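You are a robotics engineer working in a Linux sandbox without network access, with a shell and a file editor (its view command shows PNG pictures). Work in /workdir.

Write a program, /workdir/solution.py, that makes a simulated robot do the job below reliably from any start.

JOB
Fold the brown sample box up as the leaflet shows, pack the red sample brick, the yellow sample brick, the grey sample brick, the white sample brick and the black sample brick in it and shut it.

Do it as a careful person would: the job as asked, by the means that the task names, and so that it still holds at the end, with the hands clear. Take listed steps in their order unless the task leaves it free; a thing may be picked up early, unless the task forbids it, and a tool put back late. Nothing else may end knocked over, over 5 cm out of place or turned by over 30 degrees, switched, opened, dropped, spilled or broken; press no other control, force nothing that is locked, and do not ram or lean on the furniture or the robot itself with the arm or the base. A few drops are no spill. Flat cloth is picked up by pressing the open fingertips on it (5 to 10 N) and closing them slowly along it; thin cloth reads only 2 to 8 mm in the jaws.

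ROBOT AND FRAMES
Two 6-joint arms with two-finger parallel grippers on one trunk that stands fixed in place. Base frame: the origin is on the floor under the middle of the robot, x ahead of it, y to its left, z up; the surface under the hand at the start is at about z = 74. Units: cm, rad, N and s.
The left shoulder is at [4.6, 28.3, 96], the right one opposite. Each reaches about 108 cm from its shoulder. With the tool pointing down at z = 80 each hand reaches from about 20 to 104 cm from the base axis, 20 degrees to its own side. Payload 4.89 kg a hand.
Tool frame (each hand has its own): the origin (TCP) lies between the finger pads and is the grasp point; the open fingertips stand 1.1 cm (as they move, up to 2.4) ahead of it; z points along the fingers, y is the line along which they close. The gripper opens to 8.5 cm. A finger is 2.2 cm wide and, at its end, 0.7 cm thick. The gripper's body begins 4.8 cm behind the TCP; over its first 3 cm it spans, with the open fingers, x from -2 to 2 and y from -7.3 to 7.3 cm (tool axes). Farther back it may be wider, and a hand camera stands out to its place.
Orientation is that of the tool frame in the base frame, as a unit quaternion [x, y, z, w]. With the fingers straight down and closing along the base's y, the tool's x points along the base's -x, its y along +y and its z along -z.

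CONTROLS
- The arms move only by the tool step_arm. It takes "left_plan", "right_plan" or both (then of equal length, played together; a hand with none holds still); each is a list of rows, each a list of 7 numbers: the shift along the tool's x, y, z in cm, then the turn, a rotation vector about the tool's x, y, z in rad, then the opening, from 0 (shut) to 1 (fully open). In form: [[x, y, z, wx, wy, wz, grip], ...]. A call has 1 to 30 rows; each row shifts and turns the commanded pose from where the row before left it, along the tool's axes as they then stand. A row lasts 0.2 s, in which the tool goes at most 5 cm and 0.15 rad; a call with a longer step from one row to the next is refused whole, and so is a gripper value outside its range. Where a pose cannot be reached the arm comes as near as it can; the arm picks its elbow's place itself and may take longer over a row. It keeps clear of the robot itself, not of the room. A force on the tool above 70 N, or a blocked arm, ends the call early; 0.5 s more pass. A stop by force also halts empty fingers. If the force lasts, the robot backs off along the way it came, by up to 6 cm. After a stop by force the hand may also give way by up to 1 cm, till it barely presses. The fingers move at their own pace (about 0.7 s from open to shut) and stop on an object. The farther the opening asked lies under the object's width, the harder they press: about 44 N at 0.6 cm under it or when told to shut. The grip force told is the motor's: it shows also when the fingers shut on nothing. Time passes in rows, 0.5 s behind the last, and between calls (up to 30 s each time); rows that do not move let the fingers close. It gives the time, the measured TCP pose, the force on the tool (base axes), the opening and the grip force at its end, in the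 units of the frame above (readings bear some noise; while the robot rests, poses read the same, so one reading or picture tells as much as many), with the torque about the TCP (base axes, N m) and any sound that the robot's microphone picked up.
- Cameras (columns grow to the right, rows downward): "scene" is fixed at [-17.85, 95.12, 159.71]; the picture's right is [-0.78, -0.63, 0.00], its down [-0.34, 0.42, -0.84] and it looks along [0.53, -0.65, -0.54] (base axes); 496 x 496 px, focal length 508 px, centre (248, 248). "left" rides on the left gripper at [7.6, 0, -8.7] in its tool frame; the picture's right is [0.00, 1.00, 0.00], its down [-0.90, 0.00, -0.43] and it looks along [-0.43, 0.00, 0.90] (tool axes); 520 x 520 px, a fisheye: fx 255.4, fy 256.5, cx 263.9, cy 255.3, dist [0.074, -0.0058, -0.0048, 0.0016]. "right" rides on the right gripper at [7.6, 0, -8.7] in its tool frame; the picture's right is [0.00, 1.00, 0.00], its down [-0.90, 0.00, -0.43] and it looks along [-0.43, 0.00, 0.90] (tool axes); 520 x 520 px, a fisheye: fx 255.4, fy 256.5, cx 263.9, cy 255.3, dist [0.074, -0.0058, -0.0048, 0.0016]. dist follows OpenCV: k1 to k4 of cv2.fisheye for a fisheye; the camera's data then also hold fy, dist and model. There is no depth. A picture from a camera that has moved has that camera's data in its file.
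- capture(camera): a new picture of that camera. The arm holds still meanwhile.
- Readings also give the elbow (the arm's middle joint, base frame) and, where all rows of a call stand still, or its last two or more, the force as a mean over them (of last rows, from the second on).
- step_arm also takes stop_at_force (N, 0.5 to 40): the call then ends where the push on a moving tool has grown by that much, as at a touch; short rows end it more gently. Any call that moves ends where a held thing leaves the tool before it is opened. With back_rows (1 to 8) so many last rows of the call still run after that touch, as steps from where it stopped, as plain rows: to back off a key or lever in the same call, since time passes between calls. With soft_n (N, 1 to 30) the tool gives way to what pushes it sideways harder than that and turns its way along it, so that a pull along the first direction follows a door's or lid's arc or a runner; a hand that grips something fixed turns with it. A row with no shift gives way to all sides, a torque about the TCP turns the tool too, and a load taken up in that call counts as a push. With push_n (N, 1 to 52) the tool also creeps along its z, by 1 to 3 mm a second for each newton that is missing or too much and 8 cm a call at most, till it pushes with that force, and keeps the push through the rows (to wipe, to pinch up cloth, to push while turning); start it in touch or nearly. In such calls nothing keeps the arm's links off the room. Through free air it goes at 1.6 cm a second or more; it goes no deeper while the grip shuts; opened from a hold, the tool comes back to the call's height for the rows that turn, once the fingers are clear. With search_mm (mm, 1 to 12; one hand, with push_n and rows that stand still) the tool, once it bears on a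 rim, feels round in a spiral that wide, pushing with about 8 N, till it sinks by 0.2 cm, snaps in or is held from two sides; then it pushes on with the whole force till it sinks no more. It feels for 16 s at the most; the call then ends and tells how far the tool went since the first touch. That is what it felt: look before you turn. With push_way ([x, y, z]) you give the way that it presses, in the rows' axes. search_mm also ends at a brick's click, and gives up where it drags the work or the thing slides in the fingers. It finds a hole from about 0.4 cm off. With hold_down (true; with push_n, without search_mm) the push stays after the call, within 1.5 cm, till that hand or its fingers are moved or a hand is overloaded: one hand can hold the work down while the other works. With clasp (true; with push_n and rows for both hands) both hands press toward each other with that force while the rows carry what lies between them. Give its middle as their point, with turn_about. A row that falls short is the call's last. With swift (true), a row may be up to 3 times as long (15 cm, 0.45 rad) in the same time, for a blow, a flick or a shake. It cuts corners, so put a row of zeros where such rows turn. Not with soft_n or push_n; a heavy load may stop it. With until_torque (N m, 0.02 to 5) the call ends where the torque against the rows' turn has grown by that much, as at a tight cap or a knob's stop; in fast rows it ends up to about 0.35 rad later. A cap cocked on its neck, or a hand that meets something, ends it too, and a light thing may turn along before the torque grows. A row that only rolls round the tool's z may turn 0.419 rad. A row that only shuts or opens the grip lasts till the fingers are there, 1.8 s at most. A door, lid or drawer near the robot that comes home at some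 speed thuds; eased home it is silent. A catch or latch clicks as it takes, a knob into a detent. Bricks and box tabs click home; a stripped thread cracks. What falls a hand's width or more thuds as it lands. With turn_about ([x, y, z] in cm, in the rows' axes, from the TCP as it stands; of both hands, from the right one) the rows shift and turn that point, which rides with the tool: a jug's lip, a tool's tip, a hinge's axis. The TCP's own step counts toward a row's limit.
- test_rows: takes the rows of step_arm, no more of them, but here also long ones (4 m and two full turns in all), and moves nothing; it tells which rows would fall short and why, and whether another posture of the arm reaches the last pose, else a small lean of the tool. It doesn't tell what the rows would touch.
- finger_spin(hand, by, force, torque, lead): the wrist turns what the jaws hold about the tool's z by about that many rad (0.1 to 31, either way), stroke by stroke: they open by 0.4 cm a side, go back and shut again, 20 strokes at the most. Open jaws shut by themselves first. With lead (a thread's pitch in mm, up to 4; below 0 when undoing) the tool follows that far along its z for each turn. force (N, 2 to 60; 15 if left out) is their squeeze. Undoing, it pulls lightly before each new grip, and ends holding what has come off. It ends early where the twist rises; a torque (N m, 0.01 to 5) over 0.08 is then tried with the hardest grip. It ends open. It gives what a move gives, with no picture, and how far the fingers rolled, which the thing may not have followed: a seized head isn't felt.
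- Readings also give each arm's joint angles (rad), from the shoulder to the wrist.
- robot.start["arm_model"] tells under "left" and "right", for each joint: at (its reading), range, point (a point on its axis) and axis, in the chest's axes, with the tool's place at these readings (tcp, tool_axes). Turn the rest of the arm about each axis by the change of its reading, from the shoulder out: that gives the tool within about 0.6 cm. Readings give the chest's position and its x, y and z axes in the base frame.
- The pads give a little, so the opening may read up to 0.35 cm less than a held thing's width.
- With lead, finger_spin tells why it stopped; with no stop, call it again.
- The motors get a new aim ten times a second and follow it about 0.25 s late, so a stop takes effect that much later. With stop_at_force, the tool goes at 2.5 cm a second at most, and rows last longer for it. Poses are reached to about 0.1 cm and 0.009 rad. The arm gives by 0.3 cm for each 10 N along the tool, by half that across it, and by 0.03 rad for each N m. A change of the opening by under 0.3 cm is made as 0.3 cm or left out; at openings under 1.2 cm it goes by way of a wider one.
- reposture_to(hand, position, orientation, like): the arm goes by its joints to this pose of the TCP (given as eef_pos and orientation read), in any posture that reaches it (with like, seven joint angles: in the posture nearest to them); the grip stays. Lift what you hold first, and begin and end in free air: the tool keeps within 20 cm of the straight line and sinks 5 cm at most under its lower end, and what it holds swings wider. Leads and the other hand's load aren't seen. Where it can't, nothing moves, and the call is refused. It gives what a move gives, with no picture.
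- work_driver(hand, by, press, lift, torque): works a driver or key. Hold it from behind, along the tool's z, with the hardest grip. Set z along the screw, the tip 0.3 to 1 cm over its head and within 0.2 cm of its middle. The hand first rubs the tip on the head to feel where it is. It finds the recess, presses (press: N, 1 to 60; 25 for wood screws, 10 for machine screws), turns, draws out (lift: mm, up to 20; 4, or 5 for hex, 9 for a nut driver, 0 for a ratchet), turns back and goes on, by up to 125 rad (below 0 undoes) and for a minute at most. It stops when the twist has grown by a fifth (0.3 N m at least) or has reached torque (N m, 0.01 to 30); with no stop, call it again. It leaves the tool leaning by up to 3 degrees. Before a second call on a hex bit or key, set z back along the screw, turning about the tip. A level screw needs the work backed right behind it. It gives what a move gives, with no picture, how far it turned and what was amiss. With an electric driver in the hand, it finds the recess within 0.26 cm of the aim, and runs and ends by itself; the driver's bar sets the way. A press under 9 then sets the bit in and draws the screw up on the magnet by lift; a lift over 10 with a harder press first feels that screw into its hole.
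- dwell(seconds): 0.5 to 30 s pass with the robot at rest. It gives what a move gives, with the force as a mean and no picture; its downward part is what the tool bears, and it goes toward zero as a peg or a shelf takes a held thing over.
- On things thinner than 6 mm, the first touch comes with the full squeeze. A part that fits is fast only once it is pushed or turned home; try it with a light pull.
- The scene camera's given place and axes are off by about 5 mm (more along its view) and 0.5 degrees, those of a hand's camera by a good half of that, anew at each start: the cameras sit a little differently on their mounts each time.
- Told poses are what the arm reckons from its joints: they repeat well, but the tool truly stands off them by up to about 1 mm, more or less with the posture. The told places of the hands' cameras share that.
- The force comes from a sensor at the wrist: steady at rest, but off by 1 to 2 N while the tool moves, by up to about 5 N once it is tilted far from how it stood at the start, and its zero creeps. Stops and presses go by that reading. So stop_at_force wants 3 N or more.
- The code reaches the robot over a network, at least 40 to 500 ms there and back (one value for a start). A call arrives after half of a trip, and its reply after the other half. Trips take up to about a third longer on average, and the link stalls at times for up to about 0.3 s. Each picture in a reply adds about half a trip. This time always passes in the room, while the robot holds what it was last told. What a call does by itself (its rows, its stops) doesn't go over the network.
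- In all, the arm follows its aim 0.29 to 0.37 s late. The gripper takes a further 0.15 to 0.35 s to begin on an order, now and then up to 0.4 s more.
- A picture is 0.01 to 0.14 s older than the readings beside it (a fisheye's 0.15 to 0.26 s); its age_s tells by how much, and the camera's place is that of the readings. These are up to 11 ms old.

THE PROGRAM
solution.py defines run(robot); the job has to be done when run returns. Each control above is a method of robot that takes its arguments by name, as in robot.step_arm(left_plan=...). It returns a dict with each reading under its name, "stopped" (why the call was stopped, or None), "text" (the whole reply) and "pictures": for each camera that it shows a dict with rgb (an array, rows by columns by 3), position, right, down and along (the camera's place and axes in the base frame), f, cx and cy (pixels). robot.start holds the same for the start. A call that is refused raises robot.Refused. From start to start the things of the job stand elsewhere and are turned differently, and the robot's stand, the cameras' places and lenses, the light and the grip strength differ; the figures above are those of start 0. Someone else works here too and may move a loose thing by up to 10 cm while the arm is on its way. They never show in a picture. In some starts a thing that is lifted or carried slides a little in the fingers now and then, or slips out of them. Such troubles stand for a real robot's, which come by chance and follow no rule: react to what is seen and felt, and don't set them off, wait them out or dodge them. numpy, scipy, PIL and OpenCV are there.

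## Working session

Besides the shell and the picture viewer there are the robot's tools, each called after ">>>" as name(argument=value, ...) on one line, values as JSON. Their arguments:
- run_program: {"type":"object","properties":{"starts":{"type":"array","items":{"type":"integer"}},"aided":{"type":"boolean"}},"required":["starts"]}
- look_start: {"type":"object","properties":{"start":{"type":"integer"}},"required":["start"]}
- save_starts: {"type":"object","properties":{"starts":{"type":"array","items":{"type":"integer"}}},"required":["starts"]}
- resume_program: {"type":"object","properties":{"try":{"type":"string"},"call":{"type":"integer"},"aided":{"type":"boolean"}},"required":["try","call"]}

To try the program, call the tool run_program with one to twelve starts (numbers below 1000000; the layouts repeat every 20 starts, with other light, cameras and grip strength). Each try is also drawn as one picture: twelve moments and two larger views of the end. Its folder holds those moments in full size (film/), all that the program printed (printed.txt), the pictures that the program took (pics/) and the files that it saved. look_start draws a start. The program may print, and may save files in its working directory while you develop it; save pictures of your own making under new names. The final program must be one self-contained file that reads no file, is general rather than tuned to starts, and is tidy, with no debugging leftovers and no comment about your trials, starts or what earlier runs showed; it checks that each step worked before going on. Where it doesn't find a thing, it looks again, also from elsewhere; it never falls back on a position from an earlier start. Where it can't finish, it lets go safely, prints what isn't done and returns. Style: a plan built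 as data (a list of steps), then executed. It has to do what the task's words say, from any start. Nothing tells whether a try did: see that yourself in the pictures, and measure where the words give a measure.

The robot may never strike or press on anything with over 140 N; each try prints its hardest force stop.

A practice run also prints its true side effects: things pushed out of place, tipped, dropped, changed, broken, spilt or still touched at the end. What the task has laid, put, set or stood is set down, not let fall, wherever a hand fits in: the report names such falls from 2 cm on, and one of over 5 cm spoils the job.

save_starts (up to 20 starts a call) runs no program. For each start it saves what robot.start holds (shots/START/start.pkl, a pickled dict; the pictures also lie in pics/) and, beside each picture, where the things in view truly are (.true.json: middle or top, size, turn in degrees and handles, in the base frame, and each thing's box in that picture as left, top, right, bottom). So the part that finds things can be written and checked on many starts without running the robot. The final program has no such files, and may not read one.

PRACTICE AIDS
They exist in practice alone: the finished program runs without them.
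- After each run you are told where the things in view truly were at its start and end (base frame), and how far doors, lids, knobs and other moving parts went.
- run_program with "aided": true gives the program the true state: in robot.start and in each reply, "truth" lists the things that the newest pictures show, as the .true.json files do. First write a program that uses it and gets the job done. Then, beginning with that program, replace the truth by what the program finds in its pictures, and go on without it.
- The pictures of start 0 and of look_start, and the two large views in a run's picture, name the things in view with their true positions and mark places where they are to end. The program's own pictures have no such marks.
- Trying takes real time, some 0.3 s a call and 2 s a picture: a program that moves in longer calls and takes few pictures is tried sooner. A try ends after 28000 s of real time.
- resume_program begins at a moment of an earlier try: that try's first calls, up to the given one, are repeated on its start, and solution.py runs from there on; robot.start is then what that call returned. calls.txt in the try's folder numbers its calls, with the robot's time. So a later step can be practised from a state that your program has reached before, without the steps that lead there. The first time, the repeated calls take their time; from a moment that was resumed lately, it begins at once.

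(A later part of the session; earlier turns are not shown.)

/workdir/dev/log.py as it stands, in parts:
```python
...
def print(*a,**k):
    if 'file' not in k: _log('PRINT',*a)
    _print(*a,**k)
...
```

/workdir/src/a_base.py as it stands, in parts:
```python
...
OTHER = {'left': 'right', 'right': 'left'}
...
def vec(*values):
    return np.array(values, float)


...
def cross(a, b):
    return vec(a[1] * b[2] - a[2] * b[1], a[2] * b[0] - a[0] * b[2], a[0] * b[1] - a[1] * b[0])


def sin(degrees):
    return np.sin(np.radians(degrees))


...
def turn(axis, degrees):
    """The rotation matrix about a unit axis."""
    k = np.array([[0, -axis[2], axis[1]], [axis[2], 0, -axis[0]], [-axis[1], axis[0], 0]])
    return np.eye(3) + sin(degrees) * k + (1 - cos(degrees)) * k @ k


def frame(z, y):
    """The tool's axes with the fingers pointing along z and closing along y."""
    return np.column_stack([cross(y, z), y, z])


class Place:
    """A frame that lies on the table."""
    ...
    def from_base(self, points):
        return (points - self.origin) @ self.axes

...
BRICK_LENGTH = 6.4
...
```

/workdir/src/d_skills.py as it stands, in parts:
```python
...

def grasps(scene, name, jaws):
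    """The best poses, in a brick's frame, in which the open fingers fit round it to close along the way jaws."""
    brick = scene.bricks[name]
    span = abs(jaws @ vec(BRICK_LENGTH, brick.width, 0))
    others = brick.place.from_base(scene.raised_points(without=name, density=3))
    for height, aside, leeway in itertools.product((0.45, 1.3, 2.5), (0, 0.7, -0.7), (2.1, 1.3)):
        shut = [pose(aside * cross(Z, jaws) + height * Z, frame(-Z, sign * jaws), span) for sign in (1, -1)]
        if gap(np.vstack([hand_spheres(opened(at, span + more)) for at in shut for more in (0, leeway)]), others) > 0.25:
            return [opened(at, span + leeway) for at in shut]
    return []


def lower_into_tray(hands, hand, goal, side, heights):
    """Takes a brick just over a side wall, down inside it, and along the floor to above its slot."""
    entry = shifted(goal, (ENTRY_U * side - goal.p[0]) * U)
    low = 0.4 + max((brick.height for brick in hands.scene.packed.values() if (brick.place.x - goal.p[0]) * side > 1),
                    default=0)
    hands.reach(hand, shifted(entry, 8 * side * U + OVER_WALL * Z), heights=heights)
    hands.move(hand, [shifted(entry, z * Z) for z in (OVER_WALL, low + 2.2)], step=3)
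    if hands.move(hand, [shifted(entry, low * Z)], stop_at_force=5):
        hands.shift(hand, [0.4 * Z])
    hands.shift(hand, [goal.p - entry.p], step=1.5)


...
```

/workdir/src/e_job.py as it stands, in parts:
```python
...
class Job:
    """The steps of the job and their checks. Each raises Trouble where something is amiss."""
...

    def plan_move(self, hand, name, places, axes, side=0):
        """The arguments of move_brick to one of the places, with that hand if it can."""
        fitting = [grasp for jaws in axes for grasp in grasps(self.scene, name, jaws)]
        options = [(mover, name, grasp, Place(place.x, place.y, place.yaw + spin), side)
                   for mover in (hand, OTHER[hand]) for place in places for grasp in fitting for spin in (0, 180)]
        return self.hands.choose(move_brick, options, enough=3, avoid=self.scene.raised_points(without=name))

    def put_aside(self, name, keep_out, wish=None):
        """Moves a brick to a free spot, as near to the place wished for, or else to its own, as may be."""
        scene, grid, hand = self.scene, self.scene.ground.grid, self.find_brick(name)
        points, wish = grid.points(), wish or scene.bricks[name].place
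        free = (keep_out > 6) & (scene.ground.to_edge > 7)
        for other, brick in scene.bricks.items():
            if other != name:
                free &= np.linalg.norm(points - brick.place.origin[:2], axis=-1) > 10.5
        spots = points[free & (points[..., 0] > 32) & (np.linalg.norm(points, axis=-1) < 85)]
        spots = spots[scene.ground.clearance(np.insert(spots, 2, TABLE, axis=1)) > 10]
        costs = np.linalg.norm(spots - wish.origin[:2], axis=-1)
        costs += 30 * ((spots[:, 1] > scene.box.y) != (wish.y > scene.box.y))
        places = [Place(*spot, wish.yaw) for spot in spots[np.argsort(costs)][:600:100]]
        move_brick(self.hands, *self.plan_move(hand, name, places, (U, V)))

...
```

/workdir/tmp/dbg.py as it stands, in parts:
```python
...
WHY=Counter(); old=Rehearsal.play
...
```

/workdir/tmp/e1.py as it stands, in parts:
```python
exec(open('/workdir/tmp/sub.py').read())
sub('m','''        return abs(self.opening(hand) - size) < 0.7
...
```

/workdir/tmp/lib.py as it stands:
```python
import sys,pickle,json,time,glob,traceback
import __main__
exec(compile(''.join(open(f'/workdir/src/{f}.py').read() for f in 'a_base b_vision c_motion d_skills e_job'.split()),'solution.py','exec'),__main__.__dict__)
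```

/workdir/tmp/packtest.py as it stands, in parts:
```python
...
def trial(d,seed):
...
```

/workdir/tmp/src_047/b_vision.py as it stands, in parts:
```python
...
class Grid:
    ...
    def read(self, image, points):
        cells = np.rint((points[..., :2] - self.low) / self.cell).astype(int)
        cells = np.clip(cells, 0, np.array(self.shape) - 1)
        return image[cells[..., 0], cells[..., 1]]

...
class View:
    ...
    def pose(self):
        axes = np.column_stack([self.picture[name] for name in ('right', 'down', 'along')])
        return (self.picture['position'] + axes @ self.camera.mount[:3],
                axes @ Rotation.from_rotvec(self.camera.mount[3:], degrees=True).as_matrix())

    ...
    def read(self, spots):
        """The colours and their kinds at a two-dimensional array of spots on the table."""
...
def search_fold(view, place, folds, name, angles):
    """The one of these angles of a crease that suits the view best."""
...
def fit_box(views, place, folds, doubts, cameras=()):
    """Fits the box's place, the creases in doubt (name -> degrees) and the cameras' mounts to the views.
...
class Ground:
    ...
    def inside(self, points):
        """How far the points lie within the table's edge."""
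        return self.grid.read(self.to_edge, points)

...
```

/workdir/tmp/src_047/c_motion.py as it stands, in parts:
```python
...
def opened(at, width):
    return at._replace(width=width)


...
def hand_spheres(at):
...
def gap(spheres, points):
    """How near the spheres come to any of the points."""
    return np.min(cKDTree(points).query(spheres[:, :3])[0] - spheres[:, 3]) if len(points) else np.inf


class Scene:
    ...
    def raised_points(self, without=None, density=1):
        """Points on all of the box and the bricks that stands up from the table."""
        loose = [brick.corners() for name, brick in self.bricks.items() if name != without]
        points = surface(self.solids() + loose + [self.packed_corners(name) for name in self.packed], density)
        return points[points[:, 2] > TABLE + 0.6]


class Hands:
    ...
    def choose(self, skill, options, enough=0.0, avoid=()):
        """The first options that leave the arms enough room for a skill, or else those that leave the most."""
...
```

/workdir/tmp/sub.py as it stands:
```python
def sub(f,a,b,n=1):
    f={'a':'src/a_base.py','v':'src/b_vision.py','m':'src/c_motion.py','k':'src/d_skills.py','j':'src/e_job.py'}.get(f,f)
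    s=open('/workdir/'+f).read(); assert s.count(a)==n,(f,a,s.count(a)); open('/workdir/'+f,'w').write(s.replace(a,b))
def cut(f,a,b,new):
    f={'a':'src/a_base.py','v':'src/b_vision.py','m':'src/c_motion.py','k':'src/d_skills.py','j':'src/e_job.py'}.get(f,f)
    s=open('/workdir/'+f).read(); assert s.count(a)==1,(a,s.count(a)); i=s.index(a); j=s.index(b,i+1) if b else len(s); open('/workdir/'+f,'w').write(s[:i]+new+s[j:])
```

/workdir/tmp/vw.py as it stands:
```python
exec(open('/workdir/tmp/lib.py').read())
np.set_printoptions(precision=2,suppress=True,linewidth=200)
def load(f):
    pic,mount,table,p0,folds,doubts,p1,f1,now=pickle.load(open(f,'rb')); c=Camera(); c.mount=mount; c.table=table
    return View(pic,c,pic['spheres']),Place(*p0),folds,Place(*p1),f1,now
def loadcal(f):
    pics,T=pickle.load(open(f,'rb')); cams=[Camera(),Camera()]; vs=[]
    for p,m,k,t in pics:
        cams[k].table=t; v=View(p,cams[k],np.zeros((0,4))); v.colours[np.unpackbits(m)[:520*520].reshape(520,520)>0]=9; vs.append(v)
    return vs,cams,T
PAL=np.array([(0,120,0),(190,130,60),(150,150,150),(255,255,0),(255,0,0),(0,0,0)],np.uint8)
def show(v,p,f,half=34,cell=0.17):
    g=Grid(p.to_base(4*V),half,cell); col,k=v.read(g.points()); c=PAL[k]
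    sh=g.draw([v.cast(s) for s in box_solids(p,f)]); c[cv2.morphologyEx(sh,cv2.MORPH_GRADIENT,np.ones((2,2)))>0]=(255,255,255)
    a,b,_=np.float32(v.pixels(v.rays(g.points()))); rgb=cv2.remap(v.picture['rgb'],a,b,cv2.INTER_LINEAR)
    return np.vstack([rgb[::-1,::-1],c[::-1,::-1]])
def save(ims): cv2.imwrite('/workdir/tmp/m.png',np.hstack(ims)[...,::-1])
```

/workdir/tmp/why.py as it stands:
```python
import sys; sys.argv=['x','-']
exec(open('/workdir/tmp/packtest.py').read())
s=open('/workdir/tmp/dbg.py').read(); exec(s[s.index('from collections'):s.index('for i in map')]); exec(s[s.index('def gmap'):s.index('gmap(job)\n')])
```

View /workdir/tmp/m.png

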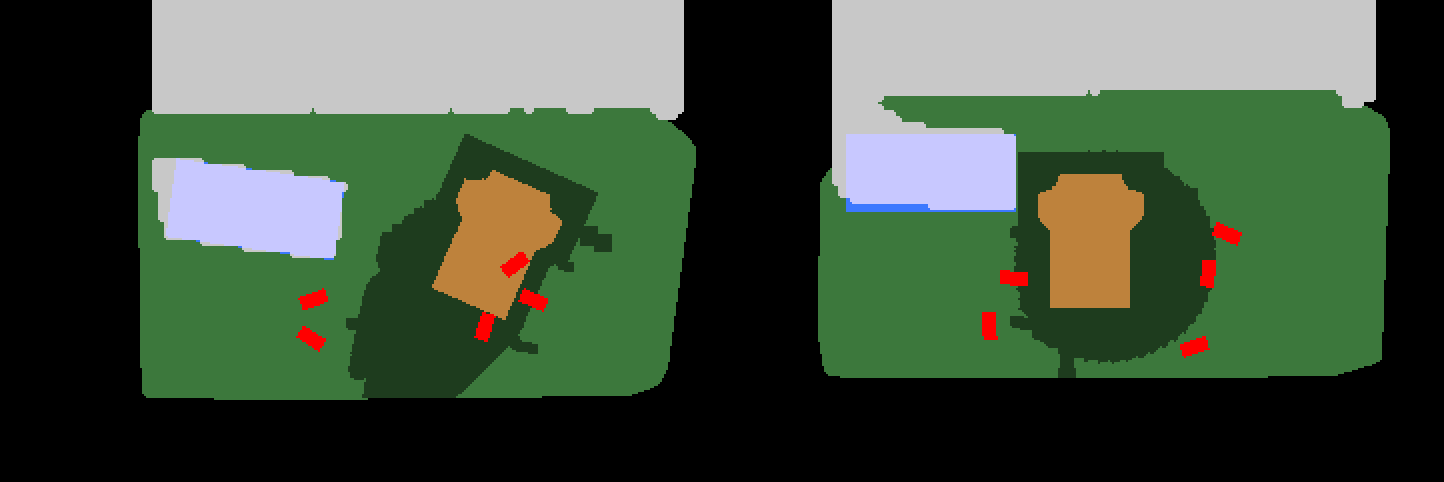

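```bash
cd /workdir && export OMP_NUM_THREADS=1; python3 - <<'E'
exec(open('/workdir/tmp/sub.py').read())
cut('k',"def grasps(","def lower_into_tray(",'''def grasps(scene, name, jaws, lean=0):
    """The best poses, in a brick's frame, in which the open fingers fit round it to close along the way jaws."""
    brick = scene.bricks[name]
    span = abs(jaws @ vec(BRICK_LENGTH, brick.width, 0))
    others = brick.place.from_base(scene.raised_points(without=name, density=3))
    for height, aside, leeway in itertools.product((0.45, 1.3, 2.5), (0, 0.7, -0.7), (2.1, 1.3)):
        tip = aside * cross(Z, jaws) + (height + 1.1 * abs(sin(lean))) * Z
        shut = [pose(tip, turn(jaws, lean) @ frame(-Z, sign * jaws), span) for sign in (1, -1)]
        fingers = np.vstack([hand_spheres(opened(at, span + more)) for at in shut for more in (0, leeway)])
        if tip[2] < brick.height - 0.4 and gap(fingers, others) > 0.25:
            return [opened(at, span + leeway) for at in shut]
    return []


''')
cut('j',"    def plan_move(","    def put_aside(",'''    def plan_move(self, hand, name, places, axes, side=0):
        """The arguments of move_brick to one of the places: with that hand if it can, and upright if it can."""
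        def options(leans):
            fitting = [grasp for jaws in axes for lean in leans for grasp in grasps(self.scene, name, jaws, lean)]
            return [(mover, name, grasp, Place(place.x, place.y, place.yaw + spin), side)
                    for mover in (hand, OTHER[hand]) for place in places for grasp in fitting for spin in (0, 180)]

        others = self.scene.raised_points(without=name)
        try:
            return self.hands.choose(move_brick, options((0,)), enough=3, avoid=others)
        except Trouble:
            return self.hands.choose(move_brick, options(() if side else (22, -22)), avoid=others)

''')
E
git diff --stat 2>/dev/null; timeout 550 python3 - <<'E'
exec(open('/workdir/tmp/why.py').read())
for seed in (21,28):
    trial('046_start7',seed)
    for k,n in WHY.most_common(8): print('   ',n,k)
o=Job.search_for
def sf(self,name):
    print('search',name,self.robot.bricks[name].place.origin,self.scene.box.from_base(self.robot.bricks[name].place.origin),self.scene.ground.inside(self.robot.bricks[name].place.origin)); return o(self,name)
Job.search_for=sf
trial('047_start18',0)
E
```

```text
046_start7 21 ok moves 6 across 0 [0.0, -3.2, -6.4, 3.2, 6.4]
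046_start7 28 ok moves 6 across 0 [0.0, -3.2, 3.2, 6.4, -6.4]
search white [ 30.54 -24.86  74.  ] [ 22.73 -20.46   0.  ] 5.0
search white [ 30.54 -24.86  74.  ] [ 22.62 -20.47   0.  ] 5.0
search white [ 30.54 -24.86  74.  ] [ 22.49 -20.49   0.  ] 5.0
047_start18 0 FAIL moves 3 across 0 [0.0, -3.2, 3.2] ['Could not pack the white brick: the white brick is not to be seen.', 'Could not pack the white brick: the white brick is not to be seen.', 'Could not pack the white brick: the white brick is not to be seen.'] {'black': (array([-24.,   3.]), -64, (53, 22))}
```

```bash
cd /workdir && export OMP_NUM_THREADS=1; grep -A3 -h "measure>see\|see>look>capture" runs/047_start16/log.txt | tail -32 | cut -c1-330; cat tmp/fits.sh; python3 - <<'E'
exec(open('/workdir/tmp/vw.py').read())
ims=[]
for f in sorted(glob.glob('/workdir/runs/047_start16/fit_7[4-9]*.pkl'))[:4]:
    v,p0,f0,p1,f1,now=load(f); print(f,f0['lid'],f1['lid']); ims.append(show(v,p1,f1))
save(ims)
E
```

```text
[696 1274s]   MISFIT 0.0
[696 1274s] ===== fold the flap in
--
[707 1299s] capture right 76 see>look>capture:1357
[707 1299s]   FIT (50.35,-10.93,-147.1) moved([0.08 0.12],-1.1) err([-0.01  0.09],0.1,t0) agree 91 Bw=35 Fl=61 Fw=89 Iw=95 LBe=93 LFe=93 Ls=93 Lw=92 RBe=93 RFe=93 Rs=90 Rw=89 Wt=84 | TRUE Bw=35 Fw=90 Iw=95 LBe=93 Lw=90 Ls=90 RBe=94 Rs=89 Wt=85
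[707 1299s]   MISFIT 0.0
[707 1299s] ===== shut the lid
--
[716 1313s] capture right 77 see>look>capture:1357
[716 1313s]   FIT (50.26,-10.99,-147.2) moved([ 0.1 -0. ],-0.1) err([-0.08 -0.05],0.2,t0) agree 106 Bw=34 Fl=62 Fw=89 Iw=95 LBe=93 LFe=93 Ls=93 Lw=91 RBe=93 RFe=93 Rs=91 Rw=89 Wt=84 | TRUE Bw=35 Fw=89 Iw=94 LBe=93 Lw=90 Ls=90 RBe=94 Rs=89 Wt=85
[716 1313s]   MISFIT 0.0
[717 1315s] park>reach>rise:757  r:[-7.62  3.28 24.05] F[0. 0. 0.] w3.00 r2 
--
[743 1371s] capture right 78 see>look>capture:1357
[743 1371s]   FIT (50.42,-10.92,-147.2) moved([-0.17  0.03],-0.0) err([ 0.   -0.03],0.2,t0) agree 152 Bw=90 Fl=89 Fw=89 Iw=95 LBe=93 LFe=93 Ls=93 Lw=93 Lid=67 RBe=93 RFe=93 Rs=89 Rw=89 Wt=84 | TRUE Bw=87 Fw=89 Iw=94 Lid=89 Fl=89 RBe=89 Rw=88 Rs=89 Wt=85
[743 1371s]   MISFIT 132.6
[743 1371s]   FIT (50.42,-10.92,-147.2) moved([-0.17  0.03],-0.0) err([ 0.   -0.03],0.2,t0) agree 152 Bw=90 Fl=89 Fw=89 Iw=95 LBe=93 LFe=93 Ls=93 Lw=93 Lid=67 RBe=93 RFe=93 Rs=89 Rw=89 Wt=84 | TRUE Bw=87 Fw=89 Iw=94 Lid=89 Fl=89 RBe=89 Rw=88 Rs=89 Wt=85
--
[747 1376s] capture right 79 see>look>capture:1357
[747 1376s]   FIT (50.34,-10.87,-147.2) moved([-0.13 -0.05],-0.0) err([-0.03  0.05],0.2,t0) agree 119 Bw=87 Fl=88 Fw=89 Iw=95 LBe=93 LFe=93 Ls=93 Lw=93 Lid=58 RBe=93 RFe=93 Rs=92 Rw=89 Wt=84 | TRUE Bw=87 Fw=89 Iw=94 Lid=89 Fl=89 RBe=89 Rw=88 Rs=89 Wt=85
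[747 1376s]   MISFIT 141.9
[747 1376s]   FIT (50.34,-10.87,-147.2) moved([-0.13 -0.05],-0.0) err([-0.03  0.05],0.2,t0) agree 119 Bw=87 Fl=88 Fw=89 Iw=95 LBe=93 LFe=93 Ls=93 Lw=93 Lid=58 RBe=93 RFe=93 Rs=92 Rw=89 Wt=84 | TRUE Bw=87 Fw=89 Iw=94 Lid=89 Fl=89 RBe=89 Rw=88 Rs=89 Wt=85
--
[753 1387s] capture right 80 see>look>capture:1357
[753 1387s]   FIT (50.27,-10.97,-147.1) moved([-0.02 -0.  ],0.1) err([-0.14  0.01],0.1,t0) agree 168 Bw=89 Fl=88 Fw=89 Iw=95 LBe=93 LFe=93 Ls=92 Lw=92 Lid=87 RBe=93 RFe=93 Rs=91 Rw=89 Wt=84 | TRUE Bw=87 Fw=89 Iw=94 LBe=89 Lw=90 Ls=90 Lid=89 Fl=89 Wt=85
[753 1387s]   MISFIT 0.0
[754 1389s] park>reach>rise:757  r:[-7.51 -1.16 23.95] F[-0.  0.  1.] w6.48 r1 
--
[779 1442s] capture right 81 see>look>capture:1357
[779 1442s]   FIT (50.38,-10.87,-147.3) moved([-0.15 -0.03],-0.2) err([ 0.09 -0.02],0.3,t0) agree 132 Bw=90 Fl=88 Fw=89 Iw=95 LBe=93 LFe=93 Ls=93 Lw=92 Lid=92 RBe=93 RFe=93 Rs=92 Rw=89 Wt=84 | TRUE Bw=87 Fw=89 Iw=94 Lid=91 Fl=88 RBe=89 Rw=88 Rs=89 Wt=85
[779 1442s]   MISFIT 0.0
[779 1442s] ===== take the hands away
#!/bin/bash
grep -E "=====|FIT|PRINT Could|stopped|heard" $1/log.txt | grep -v "MISFIT 0.0" | grep -v "move_brick.*as much" | sed -E 's/moved\(/mv(/; s/ +/ /g; s/\| TRUE/|T/; s/; the commanded.*//' | cut -c1-${2:-210}
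/workdir/runs/047_start16/fit_743.pkl 92.0 67.20868174616764
/workdir/runs/047_start16/fit_747.pkl 92.0 57.6569598886751
/workdir/runs/047_start16/fit_753.pkl 91 86.6131862834832
/workdir/runs/047_start16/fit_779.pkl 92.0 92.44619353589418
```

View /workdir/tmp/m.png

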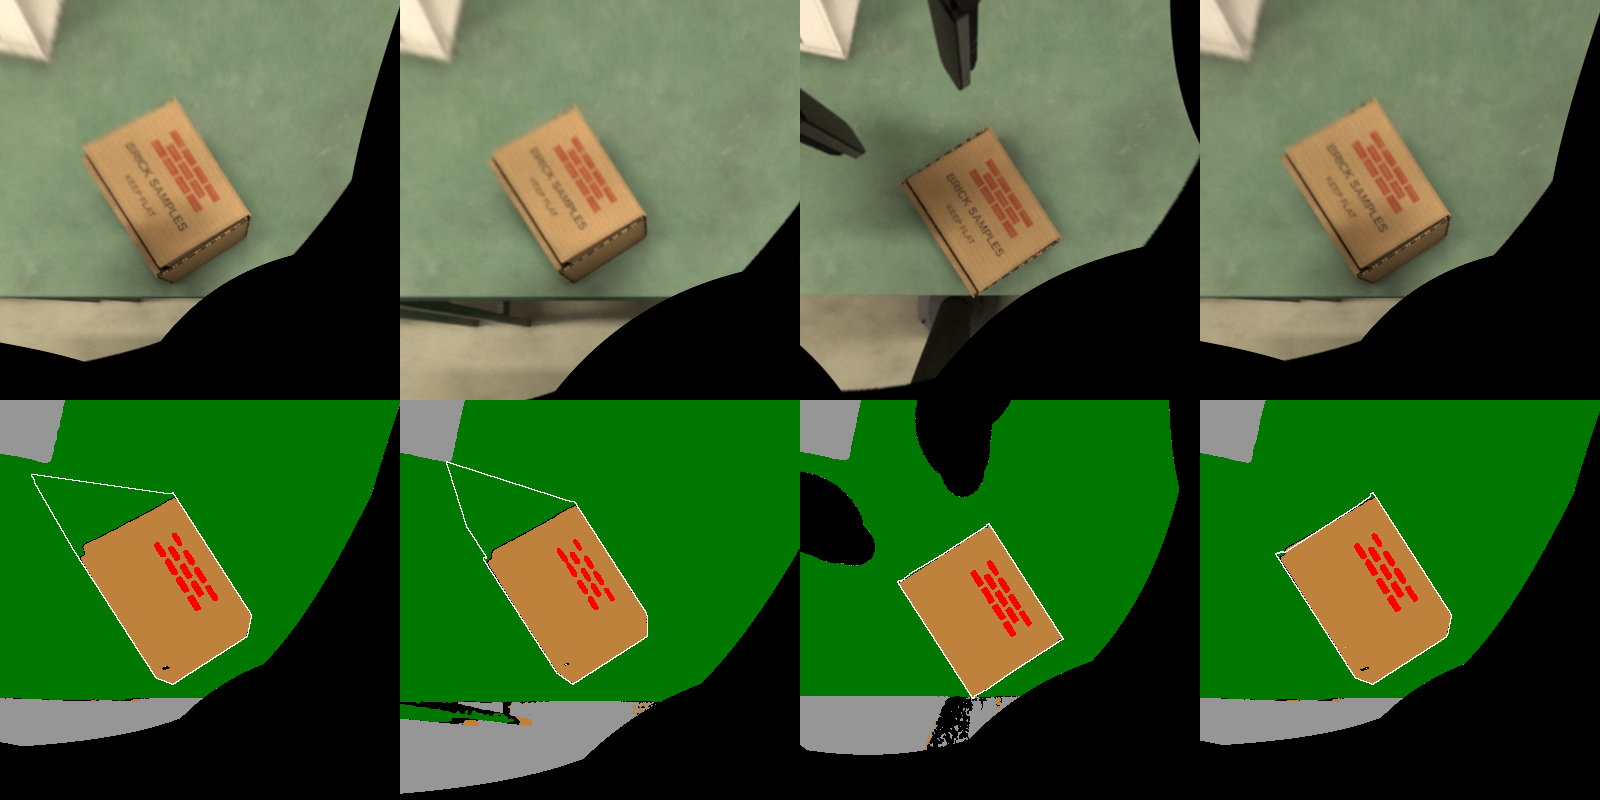

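```bash
cd /workdir && export OMP_NUM_THREADS=1; python3 - <<'E'
exec(open('/workdir/tmp/vw.py').read())
v,p0,f0,p1,f1,now=load('/workdir/runs/047_start16/fit_743.pkl')
for k,t in now.items(): print(k,{a:b for a,b in t.items() if a not in('name','box','boxes')})
E
sed -n '/^\[716 /,/^\[743 /p' runs/047_start16/log.txt | cut -c1-200; grep -h "calls," runs/04[67]*/printed.txt | cut -c1-200; ls runs/047_start16/state_1*
```

```text
brown sample box {'centre': [50.4, -10.9, 74.1], 'size': [19.3, 14.8, 0.3], 'yaw': -147.0, 'tilt': 0, 'foot_top_z': [74.0, 74.3]}
red sample brick {'centre': [50.5, -11.3, 75.2], 'size': [6.4, 3.0, 1.9], 'yaw': -57.0, 'tilt': 0, 'foot_top_z': [74.3, 76.2]}
brown sample box inside {'top': [50.5, -11.1, 74.3], 'size': [16.6, 11.1], 'yaw': -147.0}
yellow sample brick {'centre': [48.0, -13.0, 75.2], 'size': [6.4, 3.0, 1.9], 'yaw': -58.0, 'tilt': 0, 'foot_top_z': [74.3, 76.2]}
grey sample brick {'centre': [45.3, -14.8, 75.2], 'size': [6.4, 3.0, 1.9], 'yaw': 123.0, 'tilt': 0, 'foot_top_z': [74.3, 76.2]}
white sample brick {'centre': [53.2, -9.6, 75.8], 'size': [6.4, 3.0, 1.9], 'yaw': 124.0, 'tilt': 90, 'foot_top_z': [74.3, 77.3]}
black sample brick {'centre': [56.0, -7.8, 75.8], 'size': [6.4, 3.0, 1.9], 'yaw': -56.0, 'tilt': 90, 'foot_top_z': [74.3, 77.3]}
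brown sample box right lid wing {'centre': [42.8, -16.3, 77.5], 'handles': [[42.1, -15.3, 76.3]], 'moves': 'turns', 'axis': [0.54, -0.84, -0.06], 'pivot': [43.0, -16.6, 79.3], 'now': 87.5, 'shut_open': [90.0, 0.0]}
brown sample box lid {'centre': [50.8, -11.6, 79.3], 'moves': 'turns', 'axis': [-0.84, -0.54, 0.0], 'pivot': [54.5, -17.4, 78.8], 'now': 89.4, 'shut_open': [90.0, 0.0]}
brown sample box right side {'centre': [42.2, -16.2, 76.5], 'moves': 'turns', 'axis': [-0.54, 0.84, 0.0], 'pivot': [42.3, -16.2, 74.1], 'now': 88.9, 'shut_open': [90.0, 0.0]}
brown sample box wall top {'centre': [46.5, -5.0, 78.9], 'moves': 'turns', 'axis': [0.84, 0.54, 0.0], 'pivot': [46.3, -4.7, 78.8], 'now': 85.0, 'shut_open': [90.0, 0.0]}
brown sample box lid flap {'centre': [47.0, -5.7, 77.8], 'handles': [[46.9, -5.6, 76.6]], 'moves': 'turns', 'axis': [-0.84, -0.54, 0.0], 'pivot': [47.1, -5.8, 79.7], 'now': 89.3, 'shut_open': [90.0, 0.0]}
brown sample box right back ear {'centre': [48.3, -20.7, 76.5], 'handles': [[50.0, -19.7, 76.2]], 'moves': 'turns', 'axis': [-0.02, -0.01, 1.0], 'pivot': [46.1, -22.1, 76.6], 'now': 89.3, 'shut_open': [90.0, 0.0]}
brown sample box inner wall {'centre': [46.7, -5.3, 76.6], 'handles': [[46.7, -5.3, 75.1]], 'moves': 'turns', 'axis': [0.84, 0.54, 0.0], 'pivot': [46.7, -5.3, 78.9], 'now': 94.1, 'shut_open': [90.0, 0.0]}
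brown sample box front wall {'centre': [46.3, -4.7, 76.5], 'moves': 'turns', 'axis': [0.84, 0.54, 0.0], 'pivot': [46.4, -4.7, 74.1], 'now': 89.4, 'shut_open': [90.0, 0.0]}
brown sample box back wall {'centre': [54.5, -17.3, 76.5], 'moves': 'turns', 'axis': [-0.84, -0.54, 0.0], 'pivot': [54.4, -17.2, 74.1], 'now': 87.0, 'shut_open': [90.0, 0.0]}
[716 1313s] capture right 77 see>look>capture:1357
[716 1313s]   FIT (50.26,-10.99,-147.2) moved([ 0.1 -0. ],-0.1) err([-0.08 -0.05],0.2,t0) agree 106 Bw=34 Fl=62 Fw=89 Iw=95 LBe=93 LFe=93 Ls=93 Lw=91 RBe=93 RFe=93 Rs=91 Rw=89 Wt=84 | TRUE Bw=35 Fw=89
[716 1313s]   MISFIT 0.0
[717 1315s] park>reach>rise:757  r:[-7.62  3.28 24.05] F[0. 0. 0.] w3.00 r2 
[718 1318s] shut_lid>park>reach:769  r:[20.91 21.04 33.96] F[-1.  1.  0.] w3.00 r12 
[719 1319s] shut_lid>park>reach:771  r:[20.91 21.08 33.94] F[-1.  1.  0.] w3.00 r1 
[720 1320s] shut_lid>reach>rise:757  l:[-0.03 -7.19 10.83] F[-1. -1. -1.] w3.15 r1 
[721 1324s] shut_lid>shut_lid>reach:769  l:[ -0.02 -10.    12.01] F[ 2.  1. -1.] w0.00 r14 
[722 1325s] shut_lid>shut_lid>reach:771  l:[ 0.02 -9.95  3.01] F[ 2.  1. -1.] w0.00 r3 
[723 1326s] shut_lid>shut_lid:1261  l:[-0.01 -7.94  3.02] F[ 2.  1. -1.] w0.00 r1 
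[724 1330s] shut_lid>shut_lid>reach:769  r:[ 0.07 30.06 22.1 ] F[-1.  5.  3.] w6.48 r9 
[725 1331s] shut_lid>shut_lid>reach:771  r:[ 0.01 29.85  4.26] F[-1.  5.  4.] w6.48 r4 
[726 1336s] shut_lid>shut_lid:1264  r:[0.04 9.48 7.15] F[-2.  8.  3.] w6.48 r20 
[727 1338s] shut_lid>shut_lid:1266  r:[0.04 5.38 7.02] F[-2.  7.  4.] w6.63 r5 
[728 1339s] shut_lid>shut_lid:1268  r:[0.08 5.14 5.71] F[-0.  6.  4.] w6.52 r3 
[729 1344s] shut_lid>shut_lid:1269  l:[-0.02 -5.79  6.5 ] F[ 2. -3.  1.] w0.00 r17 
[730 1345s] shut_lid>shut_lid>move_both:688  l:[-0.02 -5.86  5.99] F[ 2. -2.  0.] w0.00 r2 r:[0.02 4.95 5.44] F[-1.  6. -0.] w6.55 r2 
[731 1346s] shut_lid>shut_lid>move_both:688  l:[-0.03 -6.11  5.82] F[ 2. -2. -2.] w0.00 r2 r:[0.05 4.83 5.29] F[1. 6. 7.] w6.59 r2 
[732 1347s] shut_lid>shut_lid:1273  l:[-0.   -9.97  6.54] F[ 2.  1. -1.] w0.00 r3 
[733 1349s] shut_lid>shut_lid:1274  r:[0.05 4.6  4.68] F[0. 3. 4.] w6.52 r4 
[734 1352s] shut_lid>shut_lid>wait:709  seconds=3 
[735 1355s] shut_lid>shut_lid:1276  r:[ 0.1   5.2  12.67] F[-0.  1.  1.] w6.48 r9 
[736 1357s] park>reach>rise:757  l:[ -0.11 -10.09  23.97] F[ 2.  1. -1.] w0.00 r4 
[737 1360s] free>park>reach:769  l:[-22.4  -46.15  34.06] F[-0. -0. -0.] w0.00 r15 
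[738 1362s] free>park>reach:771  l:[-22.49 -46.25  34.03] F[-0. -1. -0.] w0.00 r1 
[739 1365s] check_shut>wait:709  seconds=3 
[740 1369s] look>hover>reach:769  r:[ 6.64 -1.08 19.74] F[-0.  2.  0.] w6.48 r9 
[741 1370s] look>hover>reach:771  r:[ 6.72 -1.23 19.87] F[-0.  2.  0.] w6.48 r1 
[742 1371s] see>look>hover:892  r:[ 6.72 -1.21 19.87] F[-1.  2.  1.] w6.48 r2 
[743 1371s] capture right 78 see>look>capture:1357
603 calls, 1211 s, real 2222 s; Bw=87 Fw=89 Iw=90 LBe=89 LFe=90 Lw=92 Ls=90 Lid=91 Fl=88 RBe=89 RFe=90 Rw=90 Rs=89 Wt=90
585 calls, 1080 s, real 2081 s; Bw=87 Fw=89 Iw=91 LBe=89 LFe=90 Lw=91 Ls=90 Lid=90 Fl=89 RBe=89 RFe=90 Rw=88 Rs=89 Wt=88
640 calls, 1283 s, real 2384 s; Bw=87 Fw=89 Iw=92 LBe=89 LFe=90 Lw=90 Ls=90 Lid=91 Fl=88 RBe=89 RFe=90 Rw=90 Rs=89 Wt=87
571 calls, 1099 s, real 2152 s; Bw=87 Fw=89 Iw=90 LBe=89 LFe=90 Lw=90 Ls=90 Lid=91 Fl=88 RBe=89 RFe=90 Rw=88 Rs=89 Wt=89
586 calls, 1130 s, real 2096 s; Bw=87 Fw=89 Iw=91 LBe=90 LFe=90 Lw=89 Ls=90 Lid=92 Fl=88 RBe=89 RFe=90 Rw=91 Rs=89 Wt=88
525 calls, 1074 s, real 2029 s; Bw=87 Fw=89 Iw=93 LBe=89 LFe=90 Lw=91 Ls=90 Lid=91 Fl=88 RBe=89 RFe=90 Rw=89 Rs=89 Wt=87
572 calls, 1100 s, real 2167 s; Bw=87 Fw=89 Iw=90 LBe=89 LFe=90 Lw=88 Ls=90 Lid=91 Fl=88 RBe=89 RFe=90 Rw=89 Rs=89 Wt=89
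400 calls, 826 s, real 1401 s; Bw=37 Fw=89 Iw=90 LBe=95 LFe=90 Lw=1 Ls=90 RBe=93 RFe=90 Rw=-1 Rs=89 Wt=89
643 calls, 1141 s, real 1853 s; Bw=37 Fw=89 Iw=93 LBe=96 LFe=90 Lw=1 Ls=90 RBe=93 RFe=90 Rw=-1 Rs=89 Wt=86
792 calls, 1464 s, real 2510 s; Bw=87 Fw=89 Iw=91 LBe=89 LFe=90 Lw=89 Ls=90 Lid=92 Fl=88 RBe=89 RFe=90 Rw=89 Rs=89 Wt=88
782 calls, 1447 s, real 2544 s; Bw=87 Fw=89 Iw=94 LBe=89 LFe=90 Lw=90 Ls=90 Lid=91 Fl=88 RBe=89 RFe=90 Rw=88 Rs=89 Wt=85
746 calls, 1476 s, real 2611 s; Bw=88 Fw=89 Iw=92 LBe=90 LFe=90 Lw=91 Ls=90 Lid=92 Fl=88 RBe=89 RFe=90 Rw=89 Rs=89 Wt=87
752 calls, 1350 s, real 2358 s; Bw=87 Fw=89 Iw=91 LBe=90 LFe=90 Lw=90 Ls=90 Lid=91 Fl=88 RBe=90 RFe=90 Rw=89 Rs=89 Wt=88
793 calls, 1518 s, real 2640 s; Bw=87 Fw=89 Iw=91 LBe=89 LFe=90 Lw=90 Ls=90 Lid=91 Fl=88 RBe=89 RFe=90 Rw=88 Rs=89 Wt=88
800 calls, 1397 s, real 2419 s; Bw=87 Fw=89 Iw=89 LBe=90 LFe=90 Lw=90 Ls=91 Lid=92 Fl=87 RBe=89 RFe=90 Rw=90 Rs=89 Wt=90
776 calls, 1525 s, real 2734 s; Bw=87 Fw=89 Iw=90 LBe=90 LFe=90 Lw=88 Ls=91 Lid=91 Fl=88 RBe=89 RFe=90 Rw=91 Rs=89 Wt=89
800 calls, 1423 s, real 2480 s; Bw=87 Fw=89 Iw=91 LBe=90 LFe=90 Lw=89 Ls=91 Lid=91 Fl=88 RBe=89 RFe=90 Rw=88 Rs=89 Wt=88
runs/047_start16/state_10_391.pkl
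runs/047_start16/state_11_459.pkl
runs/047_start16/state_12_507.pkl
runs/047_start16/state_13_562.pkl
runs/047_start16/state_14_633.pkl
runs/047_start16/state_15_666.pkl
runs/047_start16/state_16_696.pkl
runs/047_start16/state_17_707.pkl
runs/047_start16/state_18_779.pkl
runs/047_start16/state_19_782.pkl
```

```bash
cd /workdir && export OMP_NUM_THREADS=1; python3 - <<'E'
exec(open('/workdir/tmp/vw.py').read())
for f in sorted(glob.glob('/workdir/runs/04[5-7]_*/fit_*.pkl')):
    d=pickle.load(open(f,'rb'))
    if d[5].get('lid')!=10: continue
    v,p0,f0,p1,f1,now=load(f); doubts=d[5]
    t=lambda n: now.get('brown sample box '+n,{}).get('now',np.nan)
    f0=dict(f0,lid=91); a=search_fold(v,p0,f0,'lid',range(0,96,2))
    p,ff,ag=fit_box([v],p0,dict(f0,lid=a),doubts); b=search_fold(v,p,ff,'lid',(ff['lid'],a))
    c=search_fold(v,p,dict(ff,**{'back wall':87,'lid':91}),'lid',range(60,96,1))
    print(f[14:],f"true Bw {t('back wall'):.0f} lid {t('lid'):.1f} | search {a:.0f} fit Bw {ff['back wall']:.0f} lid {ff['lid']:.0f} -> {b:.0f}; fine {c:.0f}")
E
```

```text
046_start0/fit_600.pkl true Bw nan lid 91.2 | search 94 fit Bw 90 lid 91 -> 94; fine 95
046_start1/fit_582.pkl true Bw nan lid 90.4 | search 92 fit Bw 90 lid 91 -> 91; fine 92
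046_start10/fit_637.pkl true Bw nan lid 90.7 | search 92 fit Bw 89 lid 91 -> 91; fine 92
046_start14/fit_565.pkl true Bw nan lid 90.9 | search 34 fit Bw 91 lid 35 -> 34; fine 94
046_start14/fit_569.pkl true Bw nan lid 90.9 | search 92 fit Bw 87 lid 92 -> 92; fine 92
046_start15/fit_583.pkl true Bw nan lid 91.6 | search 92 fit Bw 89 lid 91 -> 91; fine 93
046_start2/fit_522.pkl true Bw nan lid 90.6 | search 92 fit Bw 89 lid 91 -> 91; fine 92
046_start4/fit_536.pkl true Bw nan lid 78.6 | search 78 fit Bw 88 lid 79 -> 78; fine 79
046_start4/fit_569.pkl true Bw nan lid 91.1 | search 94 fit Bw 89 lid 92 -> 94; fine 93
047_start13/fit_789.pkl true Bw 87 lid 91.8 | search 92 fit Bw 88 lid 92 -> 92; fine 93
047_start16/fit_743.pkl true Bw 87 lid 89.4 | search 90 fit Bw 89 lid 87 -> 90; fine 91
047_start16/fit_747.pkl true Bw 87 lid 89.4 | search 90 fit Bw 88 lid 58 -> 90; fine 91
047_start16/fit_779.pkl true Bw 87 lid 90.6 | search 92 fit Bw 90 lid 92 -> 92; fine 93
047_start18/fit_743.pkl true Bw 88 lid 91.5 | search 94 fit Bw 90 lid 90 -> 90; fine 94
047_start19/fit_749.pkl true Bw 87 lid 90.9 | search 92 fit Bw 89 lid 91 -> 91; fine 93
047_start5/fit_790.pkl true Bw 87 lid 90.7 | search 92 fit Bw 88 lid 91 -> 91; fine 92
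047_start6/fit_797.pkl true Bw 87 lid 92.2 | search 94 fit Bw 88 lid 92 -> 92; fine 94
047_start8/fit_773.pkl true Bw 87 lid 90.9 | search 92 fit Bw 88 lid 93 -> 92; fine 93
047_start9/fit_797.pkl true Bw 87 lid 90.9 | search 92 fit Bw 89 lid 91 -> 91; fine 93
```

```bash
cd /workdir && export OMP_NUM_THREADS=1; python3 - <<'E'
exec(open('/workdir/tmp/vw.py').read())
ims=[]
for f in ['046_start14/fit_565.pkl','046_start14/fit_569.pkl','046_start4/fit_536.pkl']:
    v,p0,f0,p1,f1,now=load('/workdir/runs/'+f); ims.append(show(v,p1,f1,50,0.25))
save(ims)
E
```

```text
(no output)
```

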